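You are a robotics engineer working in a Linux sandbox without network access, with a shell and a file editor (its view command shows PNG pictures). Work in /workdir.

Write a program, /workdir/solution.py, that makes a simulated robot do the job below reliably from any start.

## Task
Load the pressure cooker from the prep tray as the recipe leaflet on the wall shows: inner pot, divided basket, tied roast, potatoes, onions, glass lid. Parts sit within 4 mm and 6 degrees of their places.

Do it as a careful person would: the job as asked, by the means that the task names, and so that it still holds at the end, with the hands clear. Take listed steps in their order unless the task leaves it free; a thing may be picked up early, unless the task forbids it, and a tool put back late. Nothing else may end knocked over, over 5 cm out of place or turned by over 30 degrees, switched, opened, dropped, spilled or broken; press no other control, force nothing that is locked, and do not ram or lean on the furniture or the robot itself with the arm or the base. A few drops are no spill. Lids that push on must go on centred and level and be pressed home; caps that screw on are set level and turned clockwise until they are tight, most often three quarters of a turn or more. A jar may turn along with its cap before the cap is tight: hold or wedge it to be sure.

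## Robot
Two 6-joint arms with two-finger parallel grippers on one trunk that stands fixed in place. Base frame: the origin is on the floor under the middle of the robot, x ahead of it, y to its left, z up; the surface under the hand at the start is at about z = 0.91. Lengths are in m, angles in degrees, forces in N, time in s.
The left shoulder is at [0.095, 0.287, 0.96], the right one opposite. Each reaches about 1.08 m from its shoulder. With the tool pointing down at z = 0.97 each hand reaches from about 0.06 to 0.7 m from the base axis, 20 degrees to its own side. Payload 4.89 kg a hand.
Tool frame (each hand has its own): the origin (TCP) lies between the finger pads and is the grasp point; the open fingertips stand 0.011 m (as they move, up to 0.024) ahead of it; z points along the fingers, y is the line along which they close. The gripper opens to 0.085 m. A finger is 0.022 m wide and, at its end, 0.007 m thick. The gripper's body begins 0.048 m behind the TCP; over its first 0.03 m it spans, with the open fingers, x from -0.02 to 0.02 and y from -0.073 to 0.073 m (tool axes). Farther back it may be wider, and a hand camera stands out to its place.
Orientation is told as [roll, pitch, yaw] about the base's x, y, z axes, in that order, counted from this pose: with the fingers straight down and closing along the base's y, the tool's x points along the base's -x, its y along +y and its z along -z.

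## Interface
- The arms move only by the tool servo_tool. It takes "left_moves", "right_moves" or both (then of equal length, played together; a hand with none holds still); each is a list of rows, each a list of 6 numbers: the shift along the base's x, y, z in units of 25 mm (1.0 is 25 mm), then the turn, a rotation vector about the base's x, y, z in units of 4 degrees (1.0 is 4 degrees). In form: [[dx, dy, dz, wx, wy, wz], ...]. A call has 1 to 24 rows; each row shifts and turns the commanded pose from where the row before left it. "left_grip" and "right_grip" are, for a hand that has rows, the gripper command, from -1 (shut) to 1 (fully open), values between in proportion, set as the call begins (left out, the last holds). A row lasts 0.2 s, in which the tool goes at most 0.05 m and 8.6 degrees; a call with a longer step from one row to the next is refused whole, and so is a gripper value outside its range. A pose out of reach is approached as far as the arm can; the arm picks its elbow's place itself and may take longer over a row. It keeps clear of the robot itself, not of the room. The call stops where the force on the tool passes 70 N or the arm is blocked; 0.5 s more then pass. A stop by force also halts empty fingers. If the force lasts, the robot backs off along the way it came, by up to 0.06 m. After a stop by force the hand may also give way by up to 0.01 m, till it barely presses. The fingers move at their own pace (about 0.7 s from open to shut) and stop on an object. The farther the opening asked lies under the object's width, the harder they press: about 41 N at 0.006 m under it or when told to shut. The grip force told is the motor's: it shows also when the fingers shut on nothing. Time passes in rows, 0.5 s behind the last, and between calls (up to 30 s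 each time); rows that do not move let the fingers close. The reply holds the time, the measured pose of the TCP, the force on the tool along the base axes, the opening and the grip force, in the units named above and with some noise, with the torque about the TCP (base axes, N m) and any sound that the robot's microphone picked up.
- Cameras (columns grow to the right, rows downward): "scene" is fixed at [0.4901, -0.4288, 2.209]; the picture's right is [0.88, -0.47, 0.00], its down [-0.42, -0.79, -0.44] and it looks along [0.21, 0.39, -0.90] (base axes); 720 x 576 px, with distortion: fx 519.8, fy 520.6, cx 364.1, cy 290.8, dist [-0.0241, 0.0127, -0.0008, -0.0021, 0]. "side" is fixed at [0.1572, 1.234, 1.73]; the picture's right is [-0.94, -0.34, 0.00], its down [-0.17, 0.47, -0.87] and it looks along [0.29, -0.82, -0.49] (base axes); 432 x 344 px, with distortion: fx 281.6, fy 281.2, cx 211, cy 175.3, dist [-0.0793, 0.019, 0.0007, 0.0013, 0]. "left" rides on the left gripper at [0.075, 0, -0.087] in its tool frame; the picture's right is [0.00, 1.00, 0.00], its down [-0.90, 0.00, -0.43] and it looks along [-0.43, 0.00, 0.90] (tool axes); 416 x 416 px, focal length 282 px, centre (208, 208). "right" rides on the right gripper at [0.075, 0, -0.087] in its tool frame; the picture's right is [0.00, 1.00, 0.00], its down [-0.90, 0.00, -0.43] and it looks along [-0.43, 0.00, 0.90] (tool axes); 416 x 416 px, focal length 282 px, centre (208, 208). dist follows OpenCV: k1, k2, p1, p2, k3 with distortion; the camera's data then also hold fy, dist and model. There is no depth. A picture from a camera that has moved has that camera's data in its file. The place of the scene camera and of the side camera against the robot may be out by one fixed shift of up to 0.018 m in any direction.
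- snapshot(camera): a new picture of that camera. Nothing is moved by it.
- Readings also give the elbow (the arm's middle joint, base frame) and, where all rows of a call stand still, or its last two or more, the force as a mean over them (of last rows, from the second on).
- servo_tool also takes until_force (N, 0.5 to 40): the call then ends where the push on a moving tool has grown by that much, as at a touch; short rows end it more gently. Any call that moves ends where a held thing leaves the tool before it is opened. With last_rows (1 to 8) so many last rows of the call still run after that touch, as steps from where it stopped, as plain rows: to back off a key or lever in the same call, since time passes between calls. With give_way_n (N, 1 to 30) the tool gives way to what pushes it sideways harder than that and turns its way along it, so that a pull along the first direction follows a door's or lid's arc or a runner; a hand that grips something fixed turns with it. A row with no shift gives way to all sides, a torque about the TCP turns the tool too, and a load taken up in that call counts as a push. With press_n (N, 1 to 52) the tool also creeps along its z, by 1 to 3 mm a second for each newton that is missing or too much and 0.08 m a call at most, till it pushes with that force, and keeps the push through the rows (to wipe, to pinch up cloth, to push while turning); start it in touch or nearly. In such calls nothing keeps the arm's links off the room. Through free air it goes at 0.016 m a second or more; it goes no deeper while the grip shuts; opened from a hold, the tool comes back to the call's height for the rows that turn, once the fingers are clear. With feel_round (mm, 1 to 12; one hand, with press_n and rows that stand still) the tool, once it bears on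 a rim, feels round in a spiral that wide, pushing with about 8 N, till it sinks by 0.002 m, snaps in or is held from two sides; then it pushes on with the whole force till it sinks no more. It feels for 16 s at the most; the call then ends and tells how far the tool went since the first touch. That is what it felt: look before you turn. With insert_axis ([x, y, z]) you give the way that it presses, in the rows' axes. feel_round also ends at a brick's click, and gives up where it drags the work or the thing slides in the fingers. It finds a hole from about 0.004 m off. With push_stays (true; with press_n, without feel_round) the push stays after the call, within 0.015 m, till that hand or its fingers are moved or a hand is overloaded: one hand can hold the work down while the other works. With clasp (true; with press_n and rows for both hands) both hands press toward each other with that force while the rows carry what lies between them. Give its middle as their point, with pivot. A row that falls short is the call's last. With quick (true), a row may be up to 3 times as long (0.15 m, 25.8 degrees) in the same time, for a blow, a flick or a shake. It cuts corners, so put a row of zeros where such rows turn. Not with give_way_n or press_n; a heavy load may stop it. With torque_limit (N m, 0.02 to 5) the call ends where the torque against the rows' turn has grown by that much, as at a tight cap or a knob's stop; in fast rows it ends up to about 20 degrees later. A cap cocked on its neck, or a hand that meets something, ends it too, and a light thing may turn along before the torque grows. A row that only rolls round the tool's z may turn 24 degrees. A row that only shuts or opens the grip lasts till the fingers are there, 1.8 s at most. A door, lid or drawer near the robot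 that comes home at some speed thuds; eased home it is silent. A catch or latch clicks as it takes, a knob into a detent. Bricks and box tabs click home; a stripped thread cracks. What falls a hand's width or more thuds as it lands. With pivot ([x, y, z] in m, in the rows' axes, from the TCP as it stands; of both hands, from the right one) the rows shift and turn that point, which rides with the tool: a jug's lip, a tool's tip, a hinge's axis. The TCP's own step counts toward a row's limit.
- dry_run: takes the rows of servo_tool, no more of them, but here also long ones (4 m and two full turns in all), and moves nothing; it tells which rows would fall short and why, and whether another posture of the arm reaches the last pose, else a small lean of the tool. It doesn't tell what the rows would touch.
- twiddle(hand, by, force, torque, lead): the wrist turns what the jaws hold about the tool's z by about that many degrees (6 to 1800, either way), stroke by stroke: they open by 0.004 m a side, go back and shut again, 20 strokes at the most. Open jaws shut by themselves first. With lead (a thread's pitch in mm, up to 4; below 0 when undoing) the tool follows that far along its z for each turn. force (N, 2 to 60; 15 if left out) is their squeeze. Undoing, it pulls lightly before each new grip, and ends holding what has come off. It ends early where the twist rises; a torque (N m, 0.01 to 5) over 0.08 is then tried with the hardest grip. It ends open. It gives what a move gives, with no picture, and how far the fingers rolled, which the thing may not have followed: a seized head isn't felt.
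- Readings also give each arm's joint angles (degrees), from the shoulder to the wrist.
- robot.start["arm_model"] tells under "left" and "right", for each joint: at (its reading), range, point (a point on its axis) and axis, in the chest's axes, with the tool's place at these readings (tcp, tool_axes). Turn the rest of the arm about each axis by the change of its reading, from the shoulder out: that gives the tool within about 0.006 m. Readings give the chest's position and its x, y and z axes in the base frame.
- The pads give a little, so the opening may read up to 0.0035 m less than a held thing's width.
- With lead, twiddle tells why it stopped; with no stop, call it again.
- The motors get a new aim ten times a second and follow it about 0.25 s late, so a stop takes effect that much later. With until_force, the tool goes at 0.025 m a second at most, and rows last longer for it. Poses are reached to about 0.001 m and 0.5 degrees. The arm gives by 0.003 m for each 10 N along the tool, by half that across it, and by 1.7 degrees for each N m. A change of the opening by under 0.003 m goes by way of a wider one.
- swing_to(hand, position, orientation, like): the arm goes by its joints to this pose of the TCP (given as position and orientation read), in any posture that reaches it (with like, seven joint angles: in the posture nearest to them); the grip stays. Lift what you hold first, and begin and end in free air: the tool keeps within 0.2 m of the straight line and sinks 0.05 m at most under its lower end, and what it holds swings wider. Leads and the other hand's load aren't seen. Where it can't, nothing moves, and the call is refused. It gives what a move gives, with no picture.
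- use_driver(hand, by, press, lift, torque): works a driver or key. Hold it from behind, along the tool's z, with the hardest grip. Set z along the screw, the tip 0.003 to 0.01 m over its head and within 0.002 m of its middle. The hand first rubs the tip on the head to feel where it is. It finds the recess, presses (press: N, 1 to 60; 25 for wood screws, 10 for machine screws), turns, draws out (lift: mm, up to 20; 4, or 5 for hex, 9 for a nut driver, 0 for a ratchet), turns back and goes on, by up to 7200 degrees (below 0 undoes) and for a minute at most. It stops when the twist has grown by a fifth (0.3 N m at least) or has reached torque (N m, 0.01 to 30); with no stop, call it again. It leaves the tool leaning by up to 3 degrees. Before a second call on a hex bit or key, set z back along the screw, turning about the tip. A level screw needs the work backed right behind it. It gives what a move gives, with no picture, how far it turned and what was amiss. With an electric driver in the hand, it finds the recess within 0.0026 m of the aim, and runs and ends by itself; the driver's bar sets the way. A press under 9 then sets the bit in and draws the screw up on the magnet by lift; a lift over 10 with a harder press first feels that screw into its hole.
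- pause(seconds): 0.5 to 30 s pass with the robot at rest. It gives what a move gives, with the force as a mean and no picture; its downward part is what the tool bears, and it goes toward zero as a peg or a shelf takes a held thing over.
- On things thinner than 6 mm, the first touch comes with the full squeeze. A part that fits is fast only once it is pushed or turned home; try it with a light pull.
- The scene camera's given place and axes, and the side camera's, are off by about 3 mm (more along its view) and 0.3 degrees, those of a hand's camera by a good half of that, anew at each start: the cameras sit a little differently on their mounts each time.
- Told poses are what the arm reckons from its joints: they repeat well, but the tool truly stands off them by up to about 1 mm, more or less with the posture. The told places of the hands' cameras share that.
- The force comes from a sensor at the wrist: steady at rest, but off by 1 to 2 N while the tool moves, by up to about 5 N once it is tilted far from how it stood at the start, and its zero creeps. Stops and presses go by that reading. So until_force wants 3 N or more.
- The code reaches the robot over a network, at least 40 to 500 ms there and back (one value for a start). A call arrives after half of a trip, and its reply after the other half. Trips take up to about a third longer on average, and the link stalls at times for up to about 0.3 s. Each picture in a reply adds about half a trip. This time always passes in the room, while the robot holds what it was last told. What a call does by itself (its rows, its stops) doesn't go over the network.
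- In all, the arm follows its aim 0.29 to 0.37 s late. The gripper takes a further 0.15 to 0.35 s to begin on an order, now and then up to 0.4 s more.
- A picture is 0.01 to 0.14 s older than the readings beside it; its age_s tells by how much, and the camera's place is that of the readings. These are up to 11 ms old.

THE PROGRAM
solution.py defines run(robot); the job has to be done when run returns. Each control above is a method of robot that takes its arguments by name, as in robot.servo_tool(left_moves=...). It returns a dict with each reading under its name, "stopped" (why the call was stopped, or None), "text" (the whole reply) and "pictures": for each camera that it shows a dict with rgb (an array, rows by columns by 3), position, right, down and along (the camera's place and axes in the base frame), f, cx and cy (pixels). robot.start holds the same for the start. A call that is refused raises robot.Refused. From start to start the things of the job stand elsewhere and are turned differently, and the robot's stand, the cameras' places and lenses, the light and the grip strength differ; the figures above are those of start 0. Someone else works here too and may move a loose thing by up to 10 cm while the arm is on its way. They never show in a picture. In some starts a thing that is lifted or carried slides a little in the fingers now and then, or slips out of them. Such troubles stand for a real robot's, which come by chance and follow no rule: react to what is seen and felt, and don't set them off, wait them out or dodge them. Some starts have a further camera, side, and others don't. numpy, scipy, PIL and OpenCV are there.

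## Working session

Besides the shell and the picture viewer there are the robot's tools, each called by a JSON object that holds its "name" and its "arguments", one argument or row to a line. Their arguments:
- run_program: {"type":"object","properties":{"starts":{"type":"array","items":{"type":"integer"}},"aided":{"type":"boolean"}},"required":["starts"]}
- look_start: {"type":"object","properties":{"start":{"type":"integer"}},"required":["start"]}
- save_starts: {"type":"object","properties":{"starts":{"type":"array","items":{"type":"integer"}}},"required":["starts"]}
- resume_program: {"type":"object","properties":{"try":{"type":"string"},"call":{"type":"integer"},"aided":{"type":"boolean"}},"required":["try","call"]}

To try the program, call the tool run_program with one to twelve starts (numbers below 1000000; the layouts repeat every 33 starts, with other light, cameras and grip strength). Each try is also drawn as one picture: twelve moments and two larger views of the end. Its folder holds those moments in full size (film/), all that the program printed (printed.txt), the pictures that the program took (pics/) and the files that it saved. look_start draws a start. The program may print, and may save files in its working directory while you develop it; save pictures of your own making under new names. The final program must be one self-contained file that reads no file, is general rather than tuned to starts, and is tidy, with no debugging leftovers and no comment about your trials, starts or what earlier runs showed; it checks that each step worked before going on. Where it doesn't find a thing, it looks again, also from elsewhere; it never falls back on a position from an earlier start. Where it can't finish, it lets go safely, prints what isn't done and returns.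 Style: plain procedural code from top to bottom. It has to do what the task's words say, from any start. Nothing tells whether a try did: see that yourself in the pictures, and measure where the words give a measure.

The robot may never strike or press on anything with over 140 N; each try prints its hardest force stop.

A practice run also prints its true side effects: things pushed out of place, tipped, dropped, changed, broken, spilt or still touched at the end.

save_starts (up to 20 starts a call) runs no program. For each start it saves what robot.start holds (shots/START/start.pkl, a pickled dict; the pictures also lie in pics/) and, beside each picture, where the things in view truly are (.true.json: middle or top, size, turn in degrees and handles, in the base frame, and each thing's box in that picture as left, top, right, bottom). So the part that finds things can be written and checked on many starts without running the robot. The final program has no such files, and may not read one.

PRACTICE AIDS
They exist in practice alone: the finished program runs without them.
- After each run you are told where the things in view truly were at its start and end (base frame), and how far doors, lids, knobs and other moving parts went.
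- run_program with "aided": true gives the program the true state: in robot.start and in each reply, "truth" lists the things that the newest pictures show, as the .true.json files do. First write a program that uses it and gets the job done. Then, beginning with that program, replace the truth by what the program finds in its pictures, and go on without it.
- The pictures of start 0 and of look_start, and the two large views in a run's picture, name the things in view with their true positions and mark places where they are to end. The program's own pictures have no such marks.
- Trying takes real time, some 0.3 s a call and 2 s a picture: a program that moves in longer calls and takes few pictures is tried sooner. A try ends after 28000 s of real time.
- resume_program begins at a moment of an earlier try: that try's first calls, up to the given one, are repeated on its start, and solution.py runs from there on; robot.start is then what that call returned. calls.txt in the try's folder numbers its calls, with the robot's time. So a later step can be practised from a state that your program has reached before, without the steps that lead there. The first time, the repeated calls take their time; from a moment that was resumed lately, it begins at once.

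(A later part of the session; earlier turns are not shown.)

{"name": "run_program", "arguments": {
  "starts": [0,3,6,21],
  "aided": true
}}

```text
start 0: the program ran to its end; ended at 484 s after 180 calls; force stops 0; side effects: none; picture: runs/016_start0/film.png
truly, at the start (base frame, m): inner pot middle [0.426, 0.654, 0.992], turned -82.0 degrees; roasting basket middle [0.394, 0.347, 0.979], turned 97.0 degrees; basket divider middle [0.404, 0.161, 0.955], turned -90.0 degrees; basket divider middle [0.404, 0.116, 0.955], turned -90.0 degrees; tied roast middle [0.403, 0.043, 0.942], turned 2.0 degrees; red potato middle [0.358, -0.041, 0.935], turned -90.0 degrees; white onion middle [0.448, -0.042, 0.936], turned -90.0 degrees; red potato middle [0.358, -0.109, 0.935], turned -40.0 degrees; white onion middle [0.434, -0.257, 0.932], turned -104.0 degrees; glass lid middle [0.704, 0.606, 0.935], turned -90.0 degrees; minus key middle [0.56, 0.359, 1.068], slid to -0.0 (shut 0.0, open 0.002); plus key middle [0.557, 0.272, 1.068], slid to -0.0 (shut 0.0, open 0.002); rice key middle [0.56, 0.351, 1.022], slid to -0.0 (shut 0.0, open 0.002); meat key middle [0.558, 0.316, 1.022], slid to -0.0 (shut 0.0, open 0.002); steam key middle [0.557, 0.28, 1.022], slid to -0.0 (shut 0.0, open 0.002); sear key middle [0.56, 0.351, 0.993], slid to -0.0 (shut 0.0, open 0.002)
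truly, at the end (base frame, m): inner pot middle [0.71, 0.309, 1.078], turned -81.0 degrees; roasting basket middle [0.711, 0.308, 1.065], turned 88.0 degrees; basket divider middle [0.714, 0.343, 1.055], turned -92.0 degrees; basket divider middle [0.712, 0.272, 1.055], turned -92.0 degrees; tied roast middle [0.322, 0.049, 0.946], turned 179.0 degrees; red potato middle [0.358, -0.041, 0.935], turned -90.0 degrees; white onion middle [0.448, -0.042, 0.936], turned -90.0 degrees; red potato middle [0.358, -0.109, 0.935], turned -40.0 degrees; white onion middle [0.434, -0.257, 0.932], turned -104.0 degrees; glass lid middle [0.704, 0.606, 0.935], turned -90.0 degrees
truly, parts that move: minus key slides from 0 (shut) to 2 (open) mm: -0 at the start, -0 to -0 on the way, -0 at the end; plus key slides from 0 (shut) to 2 (open) mm: -0 at the start, -0 to -0 on the way, -0 at the end; rice key slides from 0 (shut) to 2 (open) mm: -0 at the start, -0 to -0 on the way, -0 at the end; meat key slides from 0 (shut) to 2 (open) mm: -0 at the start, -0 to -0 on the way, -0 at the end; steam key slides from 0 (shut) to 2 (open) mm: -0 at the start, -0 to -0 on the way, -0 at the end; sear key slides from 0 (shut) to 2 (open) mm: -0 at the start, -0 to -0 on the way, -0 at the end; box near outer flap turns from 0 (shut) to 150 (open) degrees: 6.4 at the start, 6.4 to 6.4 on the way, 6.4 at the end; box front inner flap turns from 0 (shut) to 150 (open) degrees: -0 at the start, -0 to -0 on the way, -0 at the end
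roast: the roast does not pass between the dividers
roast: not seen in its place
roast: the roast is no longer where it was seen
roast: the roast is no longer where it was seen
roast: the roast is no longer where it was seen
roast: the roast is no longer where it was seen
Not done: roast, first potato, second potato, first onion, second onion, lid

start 3: the program ran to its end; ended at 942 s after 391 calls; force stops 0; side effects: none; picture: runs/016_start3/film.png
truly, at the start (base frame, m): inner pot middle [0.48, 0.415, 0.992], turned -82.0 degrees; roasting basket middle [0.418, 0.085, 0.979], turned 24.0 degrees; basket divider middle [0.45, -0.063, 0.955], turned -90.0 degrees; basket divider middle [0.45, -0.108, 0.955], turned -90.0 degrees; tied roast middle [0.45, -0.181, 0.942], turned 2.0 degrees; red potato middle [0.405, -0.266, 0.935], turned -90.0 degrees; white onion middle [0.495, -0.265, 0.936], turned -90.0 degrees; red potato middle [0.524, -0.476, 0.931], turned -32.0 degrees; white onion middle [0.496, -0.333, 0.936], turned -20.0 degrees; glass lid middle [0.754, 0.356, 0.935], turned -90.0 degrees; minus key middle [0.61, 0.109, 1.068], slid to -0.0 (shut 0.0, open 0.002); plus key middle [0.607, 0.022, 1.068], slid to -0.0 (shut 0.0, open 0.002); rice key middle [0.61, 0.101, 1.022], slid to -0.0 (shut 0.0, open 0.002); meat key middle [0.608, 0.066, 1.022], slid to -0.0 (shut 0.0, open 0.002); steam key middle [0.607, 0.03, 1.022], slid to -0.0 (shut 0.0, open 0.002); sear key middle [0.61, 0.101, 0.993], slid to -0.0 (shut 0.0, open 0.002)
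truly, at the end (base frame, m): inner pot middle [0.764, 0.06, 1.078], turned -81.0 degrees; roasting basket middle [0.768, 0.061, 1.065], turned 88.0 degrees; basket divider middle [0.77, 0.096, 1.055], turned -93.0 degrees; basket divider middle [0.768, 0.026, 1.055], turned -92.0 degrees; tied roast middle [0.764, 0.061, 1.042], turned 0.0 degrees; red potato middle [0.791, -0.004, 1.035], turned -160.0 degrees; white onion middle [0.796, 0.12, 1.036], turned -82.0 degrees; red potato middle [0.734, 0.002, 1.035], turned -145.0 degrees; white onion middle [0.742, 0.126, 1.036], turned 86.0 degrees; glass lid middle [0.764, 0.058, 1.184], turned -91.0 degrees; box front inner flap middle [0.788, 0.688, 1.255], turned to -0.0 degrees (shut 0.0, open 150.0); box near outer flap middle [0.84, 0.555, 1.27], turned to 6.4 degrees (shut 0.0, open 150.0)
truly, parts that move: minus key slides from 0 (shut) to 2 (open) mm: -0 at the start, -0 to -0 on the way, -0 at the end; plus key slides from 0 (shut) to 2 (open) mm: -0 at the start, -0 to -0 on the way, -0 at the end; rice key slides from 0 (shut) to 2 (open) mm: -0 at the start, -0 to -0 on the way, -0 at the end; meat key slides from 0 (shut) to 2 (open) mm: -0 at the start, -0 to -0 on the way, -0 at the end; steam key slides from 0 (shut) to 2 (open) mm: -0 at the start, -0 to -0 on the way, -0 at the end; sear key slides from 0 (shut) to 2 (open) mm: -0 at the start, -0 to -0 on the way, -0 at the end; box front inner flap turns from 0 (shut) to 150 (open) degrees: -0 at the start, -0 to -0 on the way, -0 at the end; box near outer flap turns from 0 (shut) to 150 (open) degrees: 6.4 at the start, 6.4 to 6.4 on the way, 6.4 at the end
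The cooker is loaded.

start 6: the program ran to its end; ended at 270 s after 114 calls; force stops 0; side effects: none; picture: runs/016_start6/film.png
truly, at the start (base frame, m): inner pot middle [0.589, 0.668, 0.992], turned -88.0 degrees; roasting basket middle [0.554, 0.394, 0.977], turned -5.0 degrees; basket divider middle [0.556, 0.144, 0.955], turned -91.0 degrees; basket divider middle [0.555, 0.099, 0.955], turned -91.0 degrees; tied roast middle [0.554, 0.026, 0.942], turned 1.0 degrees; red potato middle [0.508, -0.057, 0.935], turned -91.0 degrees; white onion middle [0.598, -0.058, 0.936], turned -91.0 degrees; red potato middle [0.601, -0.276, 0.931], turned -3.0 degrees; white onion middle [0.598, -0.126, 0.936], turned -21.0 degrees; glass lid middle [0.854, 0.606, 0.935], turned -90.0 degrees; minus key middle [0.71, 0.359, 1.068], slid to -0.0 (shut 0.0, open 0.002); plus key middle [0.707, 0.272, 1.068], slid to -0.0 (shut 0.0, open 0.002); meat key middle [0.708, 0.316, 1.022], slid to -0.0 (shut 0.0, open 0.002); rice key middle [0.71, 0.351, 1.022], slid to -0.0 (shut 0.0, open 0.002); steam key middle [0.707, 0.28, 1.022], slid to -0.0 (shut 0.0, open 0.002); slow key middle [0.708, 0.316, 0.993], slid to -0.0 (shut 0.0, open 0.002)
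truly, at the end (base frame, m): inner pot middle [0.863, 0.315, 1.078], turned -81.0 degrees; roasting basket middle [0.554, 0.394, 0.977], turned -5.0 degrees; basket divider middle [0.556, 0.144, 0.955], turned -91.0 degrees; basket divider middle [0.555, 0.099, 0.955], turned -91.0 degrees; tied roast middle [0.554, 0.026, 0.942], turned 1.0 degrees; red potato middle [0.508, -0.057, 0.935], turned -91.0 degrees; white onion middle [0.598, -0.058, 0.936], turned -91.0 degrees; red potato middle [0.601, -0.276, 0.931], turned -3.0 degrees; white onion middle [0.598, -0.126, 0.936], turned -21.0 degrees; glass lid middle [0.854, 0.606, 0.935], turned -90.0 degrees; minus key middle [0.71, 0.359, 1.068], slid to -0.0 (shut 0.0, open 0.002)
truly, parts that move: minus key slides from 0 (shut) to 2 (open) mm: -0 at the start, -0 to -0 on the way, -0 at the end; plus key slides from 0 (shut) to 2 (open) mm: -0 at the start, -0 to -0 on the way, -0 at the end; meat key slides from 0 (shut) to 2 (open) mm: -0 at the start, -0 to -0 on the way, -0 at the end; rice key slides from 0 (shut) to 2 (open) mm: -0 at the start, -0 to -0 on the way, -0 at the end; steam key slides from 0 (shut) to 2 (open) mm: -0 at the start, -0 to -0 on the way, -0 at the end; slow key slides from 0 (shut) to 2 (open) mm: -0 at the start, -0 to -0 on the way, -0 at the end; pot sensor slides from 0 (shut) to 4 (open) mm: -0 at the start, -0 to 4 on the way, 4 at the end; box near outer flap turns from 0 (shut) to 150 (open) degrees: 6.4 at the start, 6.4 to 6.4 on the way, 6.4 at the end
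inner pot: not seen in its place
Stopping: no inner pot is to be seen
Not done: inner pot, basket, left divider, right divider, roast, first potato, second potato, first onion, second onion, lid

start 21: the program ran to its end; ended at 1100 s after 468 calls; force stops 0; side effects: none; picture: runs/016_start21/film.png
truly, at the start (base frame, m): inner pot middle [0.53, 0.465, 0.992], turned -82.0 degrees; roasting basket middle [0.482, 0.218, 0.977], turned -91.0 degrees; basket divider middle [0.515, -0.045, 0.955], turned -90.0 degrees; basket divider middle [0.515, -0.09, 0.955], turned -90.0 degrees; tied roast middle [0.515, -0.163, 0.942], turned 2.0 degrees; red potato middle [0.47, -0.247, 0.935], turned -90.0 degrees; white onion middle [0.56, -0.247, 0.936], turned -90.0 degrees; red potato middle [0.469, -0.426, 0.931], turned -68.0 degrees; white onion middle [0.56, -0.315, 0.936], turned -20.0 degrees; glass lid middle [0.804, 0.406, 0.935], turned -90.0 degrees; minus key middle [0.66, 0.159, 1.068], slid to -0.0 (shut 0.0, open 0.002); plus key middle [0.657, 0.072, 1.068], slid to -0.0 (shut 0.0, open 0.002); prep tray middle [0.515, -0.075, 0.921], turned -90.0 degrees; meat key middle [0.658, 0.116, 1.022], slid to -0.0 (shut 0.0, open 0.002); rice key middle [0.66, 0.151, 1.022], slid to -0.0 (shut 0.0, open 0.002); steam key middle [0.657, 0.08, 1.022], slid to -0.0 (shut 0.0, open 0.002)
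truly, at the end (base frame, m): inner pot middle [0.815, 0.111, 1.078], turned -81.0 degrees; roasting basket middle [0.819, 0.112, 1.065], turned -93.0 degrees; basket divider middle [0.818, 0.077, 1.055], turned -93.0 degrees; basket divider middle [0.82, 0.148, 1.055], turned -93.0 degrees; tied roast middle [0.809, 0.114, 1.042], turned 1.0 degrees; red potato middle [0.84, 0.047, 1.035], turned -165.0 degrees; white onion middle [0.853, 0.174, 1.036], turned 50.0 degrees; red potato middle [0.78, 0.055, 1.036], turned 171.0 degrees; white onion middle [0.792, 0.176, 1.036], turned 87.0 degrees; glass lid middle [0.816, 0.111, 1.185], turned -91.0 degrees
truly, parts that move: minus key slides from 0 (shut) to 2 (open) mm: -0 at the start, -0 to -0 on the way, -0 at the end; plus key slides from 0 (shut) to 2 (open) mm: -0 at the start, -0 to -0 on the way, -0 at the end; meat key slides from 0 (shut) to 2 (open) mm: -0 at the start, -0 to -0 on the way, -0 at the end; rice key slides from 0 (shut) to 2 (open) mm: -0 at the start, -0 to -0 on the way, -0 at the end; steam key slides from 0 (shut) to 2 (open) mm: -0 at the start, -0 to -0 on the way, -0 at the end; slow key slides from 0 (shut) to 2 (open) mm: -0 at the start, -0 to -0 on the way, -0 at the end; box front inner flap turns from 0 (shut) to 150 (open) degrees: -0 at the start, -0 to -0 on the way, -0 at the end; box near outer flap turns from 0 (shut) to 150 (open) degrees: 6.4 at the start, 6.4 to 6.4 on the way, 6.4 at the end
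basket: the basket catches on the pot
basket: not seen in its place
first onion: the onion is no longer where it was seen
The cooker is loaded.
```

```bash
cd /workdir; cat > dev/n.sh <<'E'
#!/bin/bash
# n.sh RUN from-step to-step
sed -n "/STEP $2/,/STEP ${3:-zzz}/p" /workdir/runs/$1/notes.txt | grep -v "survey {" | sed 's/release release</rel /; s/touch move</touch /; s/, /,/g; s/^  *//' | cut -c1-${W:-150}
E
chmod +x dev/n.sh; dev/n.sh 016_start0 inner; dev/n.sh 016_start6 inner
```

```text
#15 STEP inner pot t53
#17 close left inner pot score 1.00 err [-1.0,-2.3,-0.0] TRUE [-289.0,344.0,992.0] y-82 t0
#21 grasp<put_pot inner pot score 0.87 last 0.46 err [-0.6,-1.7,-0.0] TRUE [-289.0,344.0,992.0] y-82 t0
#24 shut t78 p[-399.8,341.9,1047.5] o[-10.5,0.1,90.1] F[1.5,-0.1,-0.2] w0.0101 g38 
#25 put_pot inner pot score 0.11 err [0.2,-3.6,-1.0] TRUE [-291.0,346.0,993.0] y-81 t0
#32 touch put_pot t109 p[-109.2,-2.6,1175.5] o[-11.6,0.0,90.2] F[4.4,0.8,-6.7] w0.0105 g38 
#40 rel put_pot t124 p[-110.0,-2.9,1178.7] o[-11.0,-0.1,90.0] F[1.1,0.4,2.8] w0.0343 g0 
#46 see_pot<pot_placed inner pot score 1.14 err [-1.2,-1.8,-0.0] TRUE [0.0,-1.0,1078.0] y-81 t0
#46 STEP basket t138
#49 close left basket score 0.93 err [-1.1,-2.3,-1.0] yaw 0.1 TRUE [-321.0,37.0,979.0] y97 t0
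#52 grasp<put_basket basket score 0.81 last 0.78 err [-0.5,-1.6,-1.0] yaw -0.1 TRUE [-321.0,37.0,979.0] y97 t0
#55 shut t160 p[-410.0,24.0,1054.6] o[0.2,0.3,-82.9] F[1.2,0.4,0.1] w0.0080 g41 
#64 rel put_basket t191 p[-83.0,0.6,1149.2] o[-3.1,0.0,-92.0] F[1.8,-1.3,-1.6] w0.0080 g41 
#72 see_basket<basket_placed basket score 0.87 err [-0.9,-2.1,0.0] yaw -0.3 TRUE [1.0,-1.0,1065.0] y88 t0
#72 STEP left divider t209
#75 close left divider score 1.29 err [-2.1,-0.9,0.0] yaw -0.3 TRUE [-311.0,-149.0,955.0] y-90 t0
#78 grasp<put_divider divider score 1.28 last 1.29 err [-2.0,-0.7,0.0] yaw -0.0 TRUE [-311.0,-149.0,955.0] y-90 t0
#81 shut t229 p[-313.8,-149.1,1002.6] o[-0.3,0.2,-0.2] F[0.3,-0.5,0.2] w0.0080 g41 
#87 rel put_divider t252 p[1.1,32.5,1102.8] o[-0.2,0.0,-2.3] F[1.2,-0.2,0.7] w0.0080 g40 
#95 see_basket<divider_placed basket score 0.95 err [-1.0,-1.2,0.0] yaw -0.3 TRUE [1.0,-2.0,1065.0] y88 t0
#95 divider_placed divider score 1.27 err [-1.4,-2.0,0.0] yaw -0.3 TRUE [4.0,33.0,1055.0] y-92 t0
#95 STEP right divider t268
#98 close left divider score 1.30 err [-2.3,-1.1,0.0] yaw -0.1 TRUE [-311.0,-194.0,955.0] y-90 t0
#101 grasp<put_divider divider score 1.29 last 1.28 err [-2.3,-1.1,0.0] yaw -0.7 TRUE [-311.0,-194.0,955.0] y-90 t0
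#104 shut t287 p[-313.1,-195.0,1002.5] o[-0.1,-0.2,-0.3] F[0.6,0.7,0.2] w0.0080 g41 
#110 rel put_divider t310 p[0.1,-38.5,1102.9] o[0.1,0.1,-2.3] F[1.3,0.0,0.7] w0.0080 g41 
#118 see_basket<divider_placed basket score 0.93 err [-0.9,-1.7,0.0] yaw -0.1 TRUE [1.0,-2.0,1065.0] y88 t0
#118 divider_placed divider score 1.23 err [0.0,-1.3,0.0] yaw -0.1 TRUE [1.0,-38.0,1055.0] y-92 t0
#118 STEP roast t326
#121 close left roast score 0.82 err [-1.6,-1.7,0.0] yaw -0.9 TRUE [-312.0,-267.0,942.0] y2 t0
#123 grasp<put_roast roast score 0.74 last 0.66 err [-1.6,-1.7,0.0] yaw -0.9 TRUE [-312.0,-267.0,942.0] y2 t0
#126 shut t345 p[-350.4,-269.6,956.3] o[-0.3,-0.2,0.8] F[2.3,-0.4,1.8] w0.0560 g21 
#132 put_roast roast score 0.10 err [74.7,-3.4,-7.5] yaw -0.1 TRUE [-76.0,0.0,1182.0] y178 t155
#134 touch lower<put_roast t368 p[-34.0,-2.7,1128.5] o[0.0,0.0,-2.2] F[0.9,-0.6,-3.8] w0.0536 g11 
#135 touch lower<put_roast t370 p[-34.2,-2.5,1126.7] o[0.0,0.1,-2.2] F[1.6,-0.7,-4.1] w0.0536 g11 
#136 touch lower<put_roast t372 p[-35.0,-3.0,1124.7] o[0.3,0.1,-2.2] F[1.6,-0.7,-4.5] w0.0536 g10 
#137 touch lower<put_roast t373 p[-33.2,-2.6,1122.0] o[0.3,0.2,-2.2] F[1.4,-0.9,-2.7] w0.0536 g11 
PRINT roast: the roast does not pass between the dividers
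#142 touch lower<let_go t395 p[-350.4,-269.0,961.3] o[0.2,0.2,1.0] F[1.5,-0.2,-2.7] w0.0536 g11 
#143 touch lower<let_go t396 p[-350.3,-269.0,961.3] o[0.1,0.2,1.0] F[1.8,-0.5,-3.0] w0.0536 g11 
#143 rel let_go t396 p[-350.3,-269.0,961.3] o[0.1,0.2,1.0] F[1.8,-0.5,-3.0] w0.0536 g11 
#152 see_basket<roast_placed basket score 0.94 err [-0.8,-1.4,0.0] yaw -0.2 TRUE [-4.0,-2.0,1065.0] y88 t0
#152 roast_placed roast score 0.08 err [379.9,257.9,96.0] yaw -1.2 TRUE [-393.0,-261.0,946.0] y179 t144
PRINT roast: not seen in its place
#157 close left roast score 0.51 err [1.4,-0.9,-4.0] yaw -2.4 TRUE [-393.0,-261.0,946.0] y179 t144
#159 grasp<put_roast roast score 0.44 last 0.37 err [1.3,-0.9,-4.0] yaw -2.4 TRUE [-393.0,-261.0,946.0] y179 t144
PRINT roast: the roast is no longer where it was seen
#159 rel let_go t433 p[-428.5,-259.8,1026.0] o[0.4,0.2,-3.2] F[1.5,0.0,-1.1] w0.0851 g0 
#163 close left roast score 0.51 err [1.1,-0.6,-4.0] yaw -2.1 TRUE [-393.0,-261.0,946.0] y179 t144
#165 grasp<put_roast roast score 0.44 last 0.38 err [1.1,-0.8,-4.0] yaw -2.4 TRUE [-393.0,-261.0,946.0] y179 t144
PRINT roast: the roast is no longer where it was seen
#165 rel let_go t446 p[-428.5,-259.2,1026.0] o[-0.1,0.0,-3.1] F[1.3,0.7,0.2] w0.0851 g0 
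#169 close left roast score 0.51 err [1.2,-0.9,-4.0] yaw -2.3 TRUE [-393.0,-261.0,946.0] y179 t144
#171 grasp<put_roast roast score 0.44 last 0.38 err [1.2,-0.7,-4.0] yaw -2.6 TRUE [-393.0,-261.0,946.0] y179 t144
PRINT roast: the roast is no longer where it was seen
#171 rel let_go t459 p[-428.5,-259.5,1025.8] o[-0.1,0.1,-3.3] F[1.7,-0.3,-0.3] w0.0851 g0 
#175 close left roast score 0.50 err [1.0,-0.6,-4.0] yaw -1.9 TRUE [-393.0,-261.0,946.0] y179 t144
#177 grasp<put_roast roast score 0.43 last 0.37 err [1.0,-0.8,-4.0] yaw -2.1 TRUE [-393.0,-261.0,946.0] y179 t144
PRINT roast: the roast is no longer where it was seen
#177 rel let_go t472 p[-428.8,-259.5,1026.2] o[-0.1,0.3,-2.8] F[0.9,-0.3,-0.7] w0.0851 g0 
PRINT Not done: roast,first potato,second potato,first onion,second onion,lid
#16 STEP inner pot t52
#18 close left inner pot score 1.15 err [-1.5,-1.2,-0.0] TRUE [-276.0,358.0,992.0] y-88 t0
#22 grasp<put_pot inner pot score 0.99 last 0.60 err [-0.7,-0.8,-0.0] TRUE [-276.0,358.0,992.0] y-88 t0
#25 shut t72 p[-385.3,356.9,1047.0] o[-9.9,-0.2,90.3] F[-0.4,-0.3,-0.4] w0.0112 g28 
#26 put_pot inner pot score 0.15 err [-0.3,-0.1,-1.0] TRUE [-276.0,359.0,993.0] y-87 t0
#33 touch put_pot t100 p[-108.8,-0.4,1175.7] o[-11.4,0.1,90.3] F[3.3,0.0,-7.4] w0.0112 g28 
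#41 rel put_pot t114 p[-110.4,-0.7,1179.4] o[-11.6,0.0,89.9] F[1.0,-0.2,1.4] w0.0348 g0 
#47 see_pot<pot_placed inner pot score 1.26 err [-0.9,-0.3,-0.0] TRUE [5.0,1.0,1078.0] y-88 t0
#54 rel slide<pot_placed t140 p[-113.9,0.2,1179.6] o[-0.1,-0.1,90.1] F[-1.8,0.9,0.2] w0.0152 g30 
#60 see_pot<pot_placed inner pot score 1.28 err [-0.7,-0.1,-0.0] TRUE [-2.0,3.0,1078.0] y-86 t0
#67 rel slide<pot_placed t166 p[-114.0,-0.2,1179.9] o[-0.1,0.0,90.4] F[-2.4,-0.1,0.3] w0.0148 g30 
#73 see_pot<pot_placed inner pot score 1.38 err [-0.9,-0.3,-0.0] TRUE [-2.0,4.0,1078.0] y-84 t0
#80 rel slide<pot_placed t191 p[-113.8,-0.1,1179.7] o[0.0,0.0,90.6] F[-0.8,-2.4,-1.4] w0.0140 g30 
#86 see_pot<pot_placed inner pot score 1.29 err [-1.0,-0.1,-0.0] TRUE [-2.0,5.0,1078.0] y-81 t0
PRINT inner pot: not seen in its place
#88 close: no inner pot [0.59,0.67,1.08]
PRINT Stopping: no inner pot is to be seen
PRINT Not done: inner pot,basket,left divider,right divider,roast,first potato,second potato,first onion,second onion,lid
```

```bash
cd /workdir; dev/n.sh 016_start21 inner 'first potato'; dev/n.sh 016_start3 inner 'left div'
```

```text
#16 STEP inner pot t54
#18 close left inner pot score 0.98 err [-1.2,0.5,-0.0] TRUE [-285.0,355.0,992.0] y-82 t0
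#22 grasp<put_pot inner pot score 0.90 last 0.54 err [-1.3,0.1,-0.0] TRUE [-285.0,355.0,992.0] y-82 t0
#25 shut t75 p[-397.0,354.8,1048.1] o[-10.6,0.3,89.8] F[-1.3,-1.2,0.0] w0.0104 g37 
#26 put_pot inner pot score 0.23 err [0.0,0.5,-1.0] TRUE [-288.0,356.0,993.0] y-81 t0
#33 touch put_pot t105 p[-110.1,-1.2,1177.2] o[-11.5,0.1,90.1] F[1.7,-0.8,-3.0] w0.0104 g37 
#41 rel put_pot t119 p[-109.3,-1.4,1179.1] o[-11.4,-0.2,90.0] F[0.7,0.0,2.5] w0.0344 g0 
#47 see_pot<pot_placed inner pot score 1.20 err [-1.0,1.3,-0.0] TRUE [3.0,-1.0,1078.0] y-81 t0
#54 rel slide<pot_placed t145 p[-112.8,1.7,1179.3] o[-0.3,0.0,89.9] F[-0.7,-0.7,-0.3] w0.0136 g40 
#60 see_pot<pot_placed inner pot score 1.20 err [-0.0,1.4,-0.0] TRUE [-2.0,0.0,1078.0] y-81 t0
#67 rel slide<pot_placed t171 p[-112.5,0.9,1179.2] o[-0.5,0.1,89.9] F[-2.0,0.6,0.3] w0.0136 g40 
#73 see_pot<pot_placed inner pot score 1.15 err [-0.3,1.9,-0.0] TRUE [-1.0,-1.0,1078.0] y-81 t0
#73 STEP basket t183
#76 close left basket score 0.79 err [-1.4,0.0,1.0] yaw 1.3 TRUE [-333.0,108.0,977.0] y-91 t2
#79 grasp<put_basket basket score 0.76 last 0.84 err [-0.6,-0.8,1.0] yaw -2.1 TRUE [-333.0,108.0,977.0] y-91 t2
#82 shut t202 p[-423.4,111.2,1055.5] o[-0.1,-0.1,-93.1] F[1.0,0.1,0.7] w0.0080 g40 
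#87 touch lower<put_basket t219 p[-107.6,12.8,1304.4] o[7.4,-2.5,-92.7] F[1.7,-0.3,-1.6] w0.0083 g39 
#88 touch lower<put_basket t220 p[-107.2,11.4,1303.6] o[7.0,-2.5,-93.0] F[1.8,-1.8,-1.2] w0.0083 g40 
PRINT basket: the basket catches on the pot
#92 touch lower<let_go t234 p[-424.2,111.5,1061.1] o[-0.2,0.1,-93.1] F[0.8,0.0,-1.1] w0.0080 g40 
#93 touch lower<let_go t235 p[-424.3,111.6,1061.3] o[-0.2,0.1,-93.1] F[1.1,0.2,-1.1] w0.0080 g40 
#93 rel let_go t235 p[-424.3,111.6,1061.3] o[-0.2,0.1,-93.1] F[1.1,0.2,-1.1] w0.0080 g40 
#102 see_basket<basket_placed basket score 0.60 err [321.5,-103.0,88.0] yaw -0.2 TRUE [-335.0,105.0,977.0] y-93 t2
#105 touch lower<slide t263 p[-104.3,6.6,1185.0] o[-0.2,-0.1,86.9] F[-0.1,0.3,1.4] w0.0184 g0 
#106 touch lower<slide t264 p[-104.3,6.7,1185.0] o[-0.2,-0.1,86.9] F[0.1,0.1,1.4] w0.0184 g1 
#106 rel slide<basket_placed t264 p[-104.3,6.7,1185.0] o[-0.2,-0.1,86.9] F[0.1,0.1,1.4] w0.0184 g1 
#114 see_basket<basket_placed basket score 0.59 err [321.2,-102.7,88.0] yaw -2.2 TRUE [-335.0,105.0,977.0] y-93 t2
#117 touch lower<slide t290 p[-103.7,10.3,1185.0] o[-0.3,0.0,84.6] F[-0.2,0.3,1.2] w0.0184 g0 
#118 touch lower<slide t291 p[-103.9,10.3,1184.9] o[-0.3,0.0,84.6] F[0.2,0.5,1.5] w0.0184 g0 
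#118 rel slide<basket_placed t291 p[-103.9,10.3,1184.9] o[-0.3,0.0,84.6] F[0.2,0.5,1.5] w0.0184 g0 
#126 see_basket<basket_placed basket score 0.61 err [321.4,-102.8,88.0] yaw -0.5 TRUE [-335.0,105.0,977.0] y-93 t2
#129 touch lower<slide t315 p[-103.7,7.8,1185.0] o[0.0,0.0,86.4] F[1.0,-0.1,1.4] w0.0184 g0 
#130 touch lower<slide t316 p[-103.7,7.7,1185.0] o[0.1,0.0,86.4] F[1.1,0.5,1.7] w0.0184 g0 
#130 rel slide<basket_placed t316 p[-103.7,7.7,1185.0] o[0.1,0.0,86.4] F[1.1,0.5,1.7] w0.0184 g0 
#138 see_basket<basket_placed basket score 0.62 err [321.0,-103.0,88.0] yaw -7.2 TRUE [-335.0,105.0,977.0] y-93 t2
PRINT basket: not seen in its place
#141 close left basket score 0.74 err [-1.4,0.1,1.0] yaw 0.9 TRUE [-335.0,105.0,977.0] y-93 t2
#144 grasp<put_basket basket score 0.75 last 0.80 err [-1.0,0.2,1.0] yaw 0.2 TRUE [-335.0,105.0,977.0] y-93 t2
#147 shut t352 p[-426.3,109.9,1054.8] o[-0.1,-0.2,87.1] F[1.9,-0.2,0.6] w0.0080 g40 
#155 rel put_basket t379 p[-82.8,5.3,1150.0] o[3.1,0.0,87.3] F[1.4,0.4,0.5] w0.0080 g40 
#163 see_basket<basket_placed basket score 1.01 err [0.0,1.4,0.0] yaw 0.2 TRUE [2.0,0.0,1065.0] y-93 t0
#166 touch lower<slide t406 p[-88.1,5.9,1179.1] o[-0.1,-0.1,87.0] F[0.8,-0.3,1.8] w0.0179 g1 
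#167 touch lower<slide t407 p[-88.3,6.0,1179.1] o[-0.1,-0.1,87.0] F[0.5,-0.6,0.4] w0.0179 g0 
#167 rel slide<basket_placed t407 p[-88.3,6.0,1179.1] o[-0.1,-0.1,87.0] F[0.5,-0.6,0.4] w0.0179 g0 
#175 see_basket<basket_placed basket score 0.98 err [0.1,0.9,0.0] yaw -0.1 TRUE [2.0,0.0,1065.0] y-93 t0
#178 touch lower<slide t432 p[-86.3,5.7,1176.3] o[-0.2,0.3,86.9] F[1.2,-0.6,-0.9] w0.0179 g0 
#179 touch lower<slide t434 p[-86.7,5.9,1170.7] o[0.2,0.2,86.9] F[3.1,-0.6,-1.9] w0.0176 g0 
#180 touch lower<slide t436 p[-86.8,5.5,1153.4] o[0.2,-0.3,87.0] F[4.9,-0.7,1.2] w0.0176 g0 
#181 touch lower<slide t437 p[-86.7,5.5,1153.4] o[0.2,-0.3,87.0] F[3.9,-0.4,1.6] w0.0176 g0 
#181 rel slide<basket_placed t437 p[-86.7,5.5,1153.4] o[0.2,-0.3,87.0] F[3.9,-0.4,1.6] w0.0176 g0 
#189 see_basket<basket_placed basket score 0.99 err [0.0,0.9,0.0] yaw -0.4 TRUE [-1.0,0.0,1065.0] y-93 t0
#189 STEP left divider t454
#192 close left divider score 1.38 err [-1.0,0.6,0.0] yaw 0.0 TRUE [-300.0,-200.0,955.0] y-90 t0
#195 grasp<put_divider divider score 1.36 last 1.35 err [-0.8,0.6,0.0] yaw 0.5 TRUE [-300.0,-200.0,955.0] y-90 t0
#198 shut t470 p[-300.9,-198.7,1003.2] o[-0.1,-4.0,0.8] F[0.6,-0.5,-0.4] w0.0080 g40 
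#203 touch lower<put_divider t491 p[-0.4,35.3,1109.1] o[0.2,-4.6,-3.5] F[0.9,-0.4,0.0] w0.0080 g40 
#204 touch lower<put_divider t492 p[-0.2,35.3,1109.1] o[0.2,-4.6,-3.5] F[0.6,-0.3,0.5] w0.0080 g40 
#205 rel put_divider t494 p[-0.2,35.2,1110.4] o[0.0,-3.6,-3.4] F[1.1,-0.6,0.4] w0.0080 g40 
#213 see_basket<divider_placed basket score 0.99 err [-0.3,1.2,0.0] yaw -0.1 TRUE [-1.0,0.0,1065.0] y-93 t0
#213 divider_placed divider score 1.32 err [-0.8,0.7,0.0] yaw -0.1 TRUE [1.0,34.0,1055.0] y-93 t0
#213 STEP right divider t507
#216 close left divider score 1.36 err [-0.9,1.0,0.0] yaw 1.1 TRUE [-300.0,-155.0,955.0] y-90 t0
#219 grasp<put_divider divider score 1.32 last 1.32 err [-0.9,1.0,0.0] yaw 1.8 TRUE [-300.0,-155.0,955.0] y-90 t0
#222 shut t524 p[-301.5,-153.4,1002.5] o[-0.1,-7.7,1.1] F[1.0,-1.8,-0.2] w0.0080 g40 
#227 touch lower<put_divider t544 p[-3.4,-33.6,1109.3] o[0.0,-7.9,-3.1] F[0.4,-0.8,1.3] w0.0080 g40 
#228 touch lower<put_divider t545 p[-3.4,-33.5,1109.3] o[0.0,-7.9,-3.1] F[0.7,-0.4,0.9] w0.0080 g40 
#229 rel put_divider t546 p[-3.5,-33.5,1110.1] o[0.0,-7.8,-3.1] F[0.4,-1.0,-0.9] w0.0080 g40 
#237 see_basket<divider_placed basket score 0.98 err [-0.3,1.3,0.0] yaw -0.1 TRUE [-1.0,0.0,1065.0] y-93 t0
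#237 divider_placed divider score 1.30 err [0.1,1.5,0.0] yaw -0.1 TRUE [-2.0,-35.0,1055.0] y-93 t0
#237 STEP roast t560
#240 close left roast score 0.83 err [-0.6,1.1,0.0] yaw -0.6 TRUE [-300.0,-273.0,942.0] y2 t0
#242 grasp<put_roast roast score 0.75 last 0.68 err [-0.6,0.9,0.0] yaw -0.5 TRUE [-300.0,-273.0,942.0] y2 t0
#245 shut t578 p[-337.7,-273.4,955.8] o[0.1,0.0,1.4] F[0.0,-0.1,1.2] w0.0560 g18 
#251 put_roast roast score 0.27 err [2.2,0.3,4.2] yaw -0.2 TRUE [-1.0,1.0,1158.0] y-3 t19
#253 rel put_roast t600 p[-40.4,4.1,1092.0] o[0.4,0.1,-2.7] F[0.9,-0.3,-3.6] w0.0557 g17 
#261 see_basket<roast_placed basket score 0.94 err [0.0,1.2,0.0] yaw 0.0 TRUE [-1.0,0.0,1065.0] y-93 t0
#261 roast_placed roast score 0.33 err [-1.0,-0.3,0.0] yaw -3.0 TRUE [-11.0,2.0,1042.0] y0 t0
#261 STEP first potato t612
#16 STEP inner pot t54
#18 close left inner pot score 1.19 err [-0.6,-1.2,-0.0] TRUE [-285.0,355.0,992.0] y-82 t0
#22 grasp<put_pot inner pot score 1.01 last 0.40 err [-0.2,-1.2,-0.0] TRUE [-285.0,355.0,992.0] y-82 t0
#25 shut t75 p[-395.1,354.2,1048.0] o[-10.8,0.2,89.9] F[0.9,0.4,0.3] w0.0100 g27 
#26 put_pot inner pot score 0.12 err [0.9,0.3,-1.0] TRUE [-287.0,356.0,993.0] y-81 t0
#34 touch put_pot t106 p[-108.8,-2.8,1175.6] o[-11.5,0.1,90.4] F[2.5,-0.4,-6.2] w0.0104 g26 
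#42 rel put_pot t119 p[-109.1,-2.7,1179.3] o[-11.6,0.0,89.7] F[0.9,-1.0,2.7] w0.0344 g0 
#48 see_pot<pot_placed inner pot score 1.37 err [0.4,-1.0,-0.0] TRUE [5.0,-1.0,1078.0] y-81 t0
#55 rel slide<pot_placed t148 p[-113.2,-0.6,1179.6] o[-0.5,0.0,89.9] F[-2.4,-0.2,1.7] w0.0136 g29 
#61 see_pot<pot_placed inner pot score 1.38 err [0.0,-1.3,-0.0] TRUE [-2.0,0.0,1078.0] y-81 t0
#68 rel slide<pot_placed t175 p[-112.3,-1.3,1179.6] o[-0.3,0.0,90.0] F[-1.7,-0.2,-0.2] w0.0136 g29 
#74 see_pot<pot_placed inner pot score 1.36 err [0.2,-1.4,-0.0] TRUE [-1.0,0.0,1078.0] y-81 t0
#74 STEP basket t187
#77 close left basket score 1.03 err [-1.9,-1.2,-1.0] yaw -0.1 TRUE [-347.0,25.0,979.0] y24 t0
#80 grasp<put_basket basket score 0.96 last 0.93 err [-1.2,-1.0,-1.0] yaw 0.1 TRUE [-347.0,25.0,979.0] y24 t0
#83 shut t204 p[-385.7,106.7,1054.1] o[0.0,-0.1,24.0] F[0.4,0.1,1.1] w0.0080 g29 
#91 rel put_basket t232 p[-82.9,2.5,1148.6] o[3.1,0.1,87.7] F[0.6,0.1,-1.1] w0.0080 g29 
#99 see_basket<basket_placed basket score 0.89 err [-0.8,-0.5,0.0] yaw 0.0 TRUE [3.0,1.0,1065.0] y88 t0
#102 touch lower<slide t258 p[-88.3,3.3,1179.1] o[0.0,-0.1,88.0] F[0.5,-0.8,1.7] w0.0184 g0 
#103 touch lower<slide t260 p[-88.3,3.4,1179.1] o[0.0,-0.1,88.0] F[-0.1,-0.2,1.1] w0.0184 g1 
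#103 rel slide<basket_placed t260 p[-88.3,3.4,1179.1] o[0.0,-0.1,88.0] F[-0.1,-0.2,1.1] w0.0184 g1 
#111 see_basket<basket_placed basket score 0.88 err [-0.8,-0.9,0.0] yaw -0.3 TRUE [3.0,1.0,1065.0] y88 t0
#114 touch lower<slide t285 p[-87.9,3.8,1179.2] o[0.1,0.0,87.9] F[0.0,-0.1,1.8] w0.0180 g0 
#115 touch lower<slide t286 p[-88.3,3.8,1179.3] o[0.1,0.0,87.9] F[-0.1,-0.1,1.6] w0.0180 g0 
#115 rel slide<basket_placed t286 p[-88.3,3.8,1179.3] o[0.1,0.0,87.9] F[-0.1,-0.1,1.6] w0.0180 g0 
#123 see_basket<basket_placed basket score 0.87 err [-0.8,-0.9,0.0] yaw -0.7 TRUE [3.0,1.0,1065.0] y88 t0
#126 touch lower<slide t312 p[-87.8,4.3,1179.2] o[-0.1,0.3,87.1] F[0.3,-0.1,2.1] w0.0180 g0 
#127 touch lower<slide t313 p[-87.9,4.4,1179.3] o[-0.2,0.3,87.1] F[0.4,-0.1,0.2] w0.0180 g1 
#127 rel slide<basket_placed t313 p[-87.9,4.4,1179.3] o[-0.2,0.3,87.1] F[0.4,-0.1,0.2] w0.0180 g1 
#135 see_basket<basket_placed basket score 0.87 err [-0.6,-0.9,0.0] yaw -0.8 TRUE [3.0,1.0,1065.0] y88 t0
#135 STEP left divider t330
```

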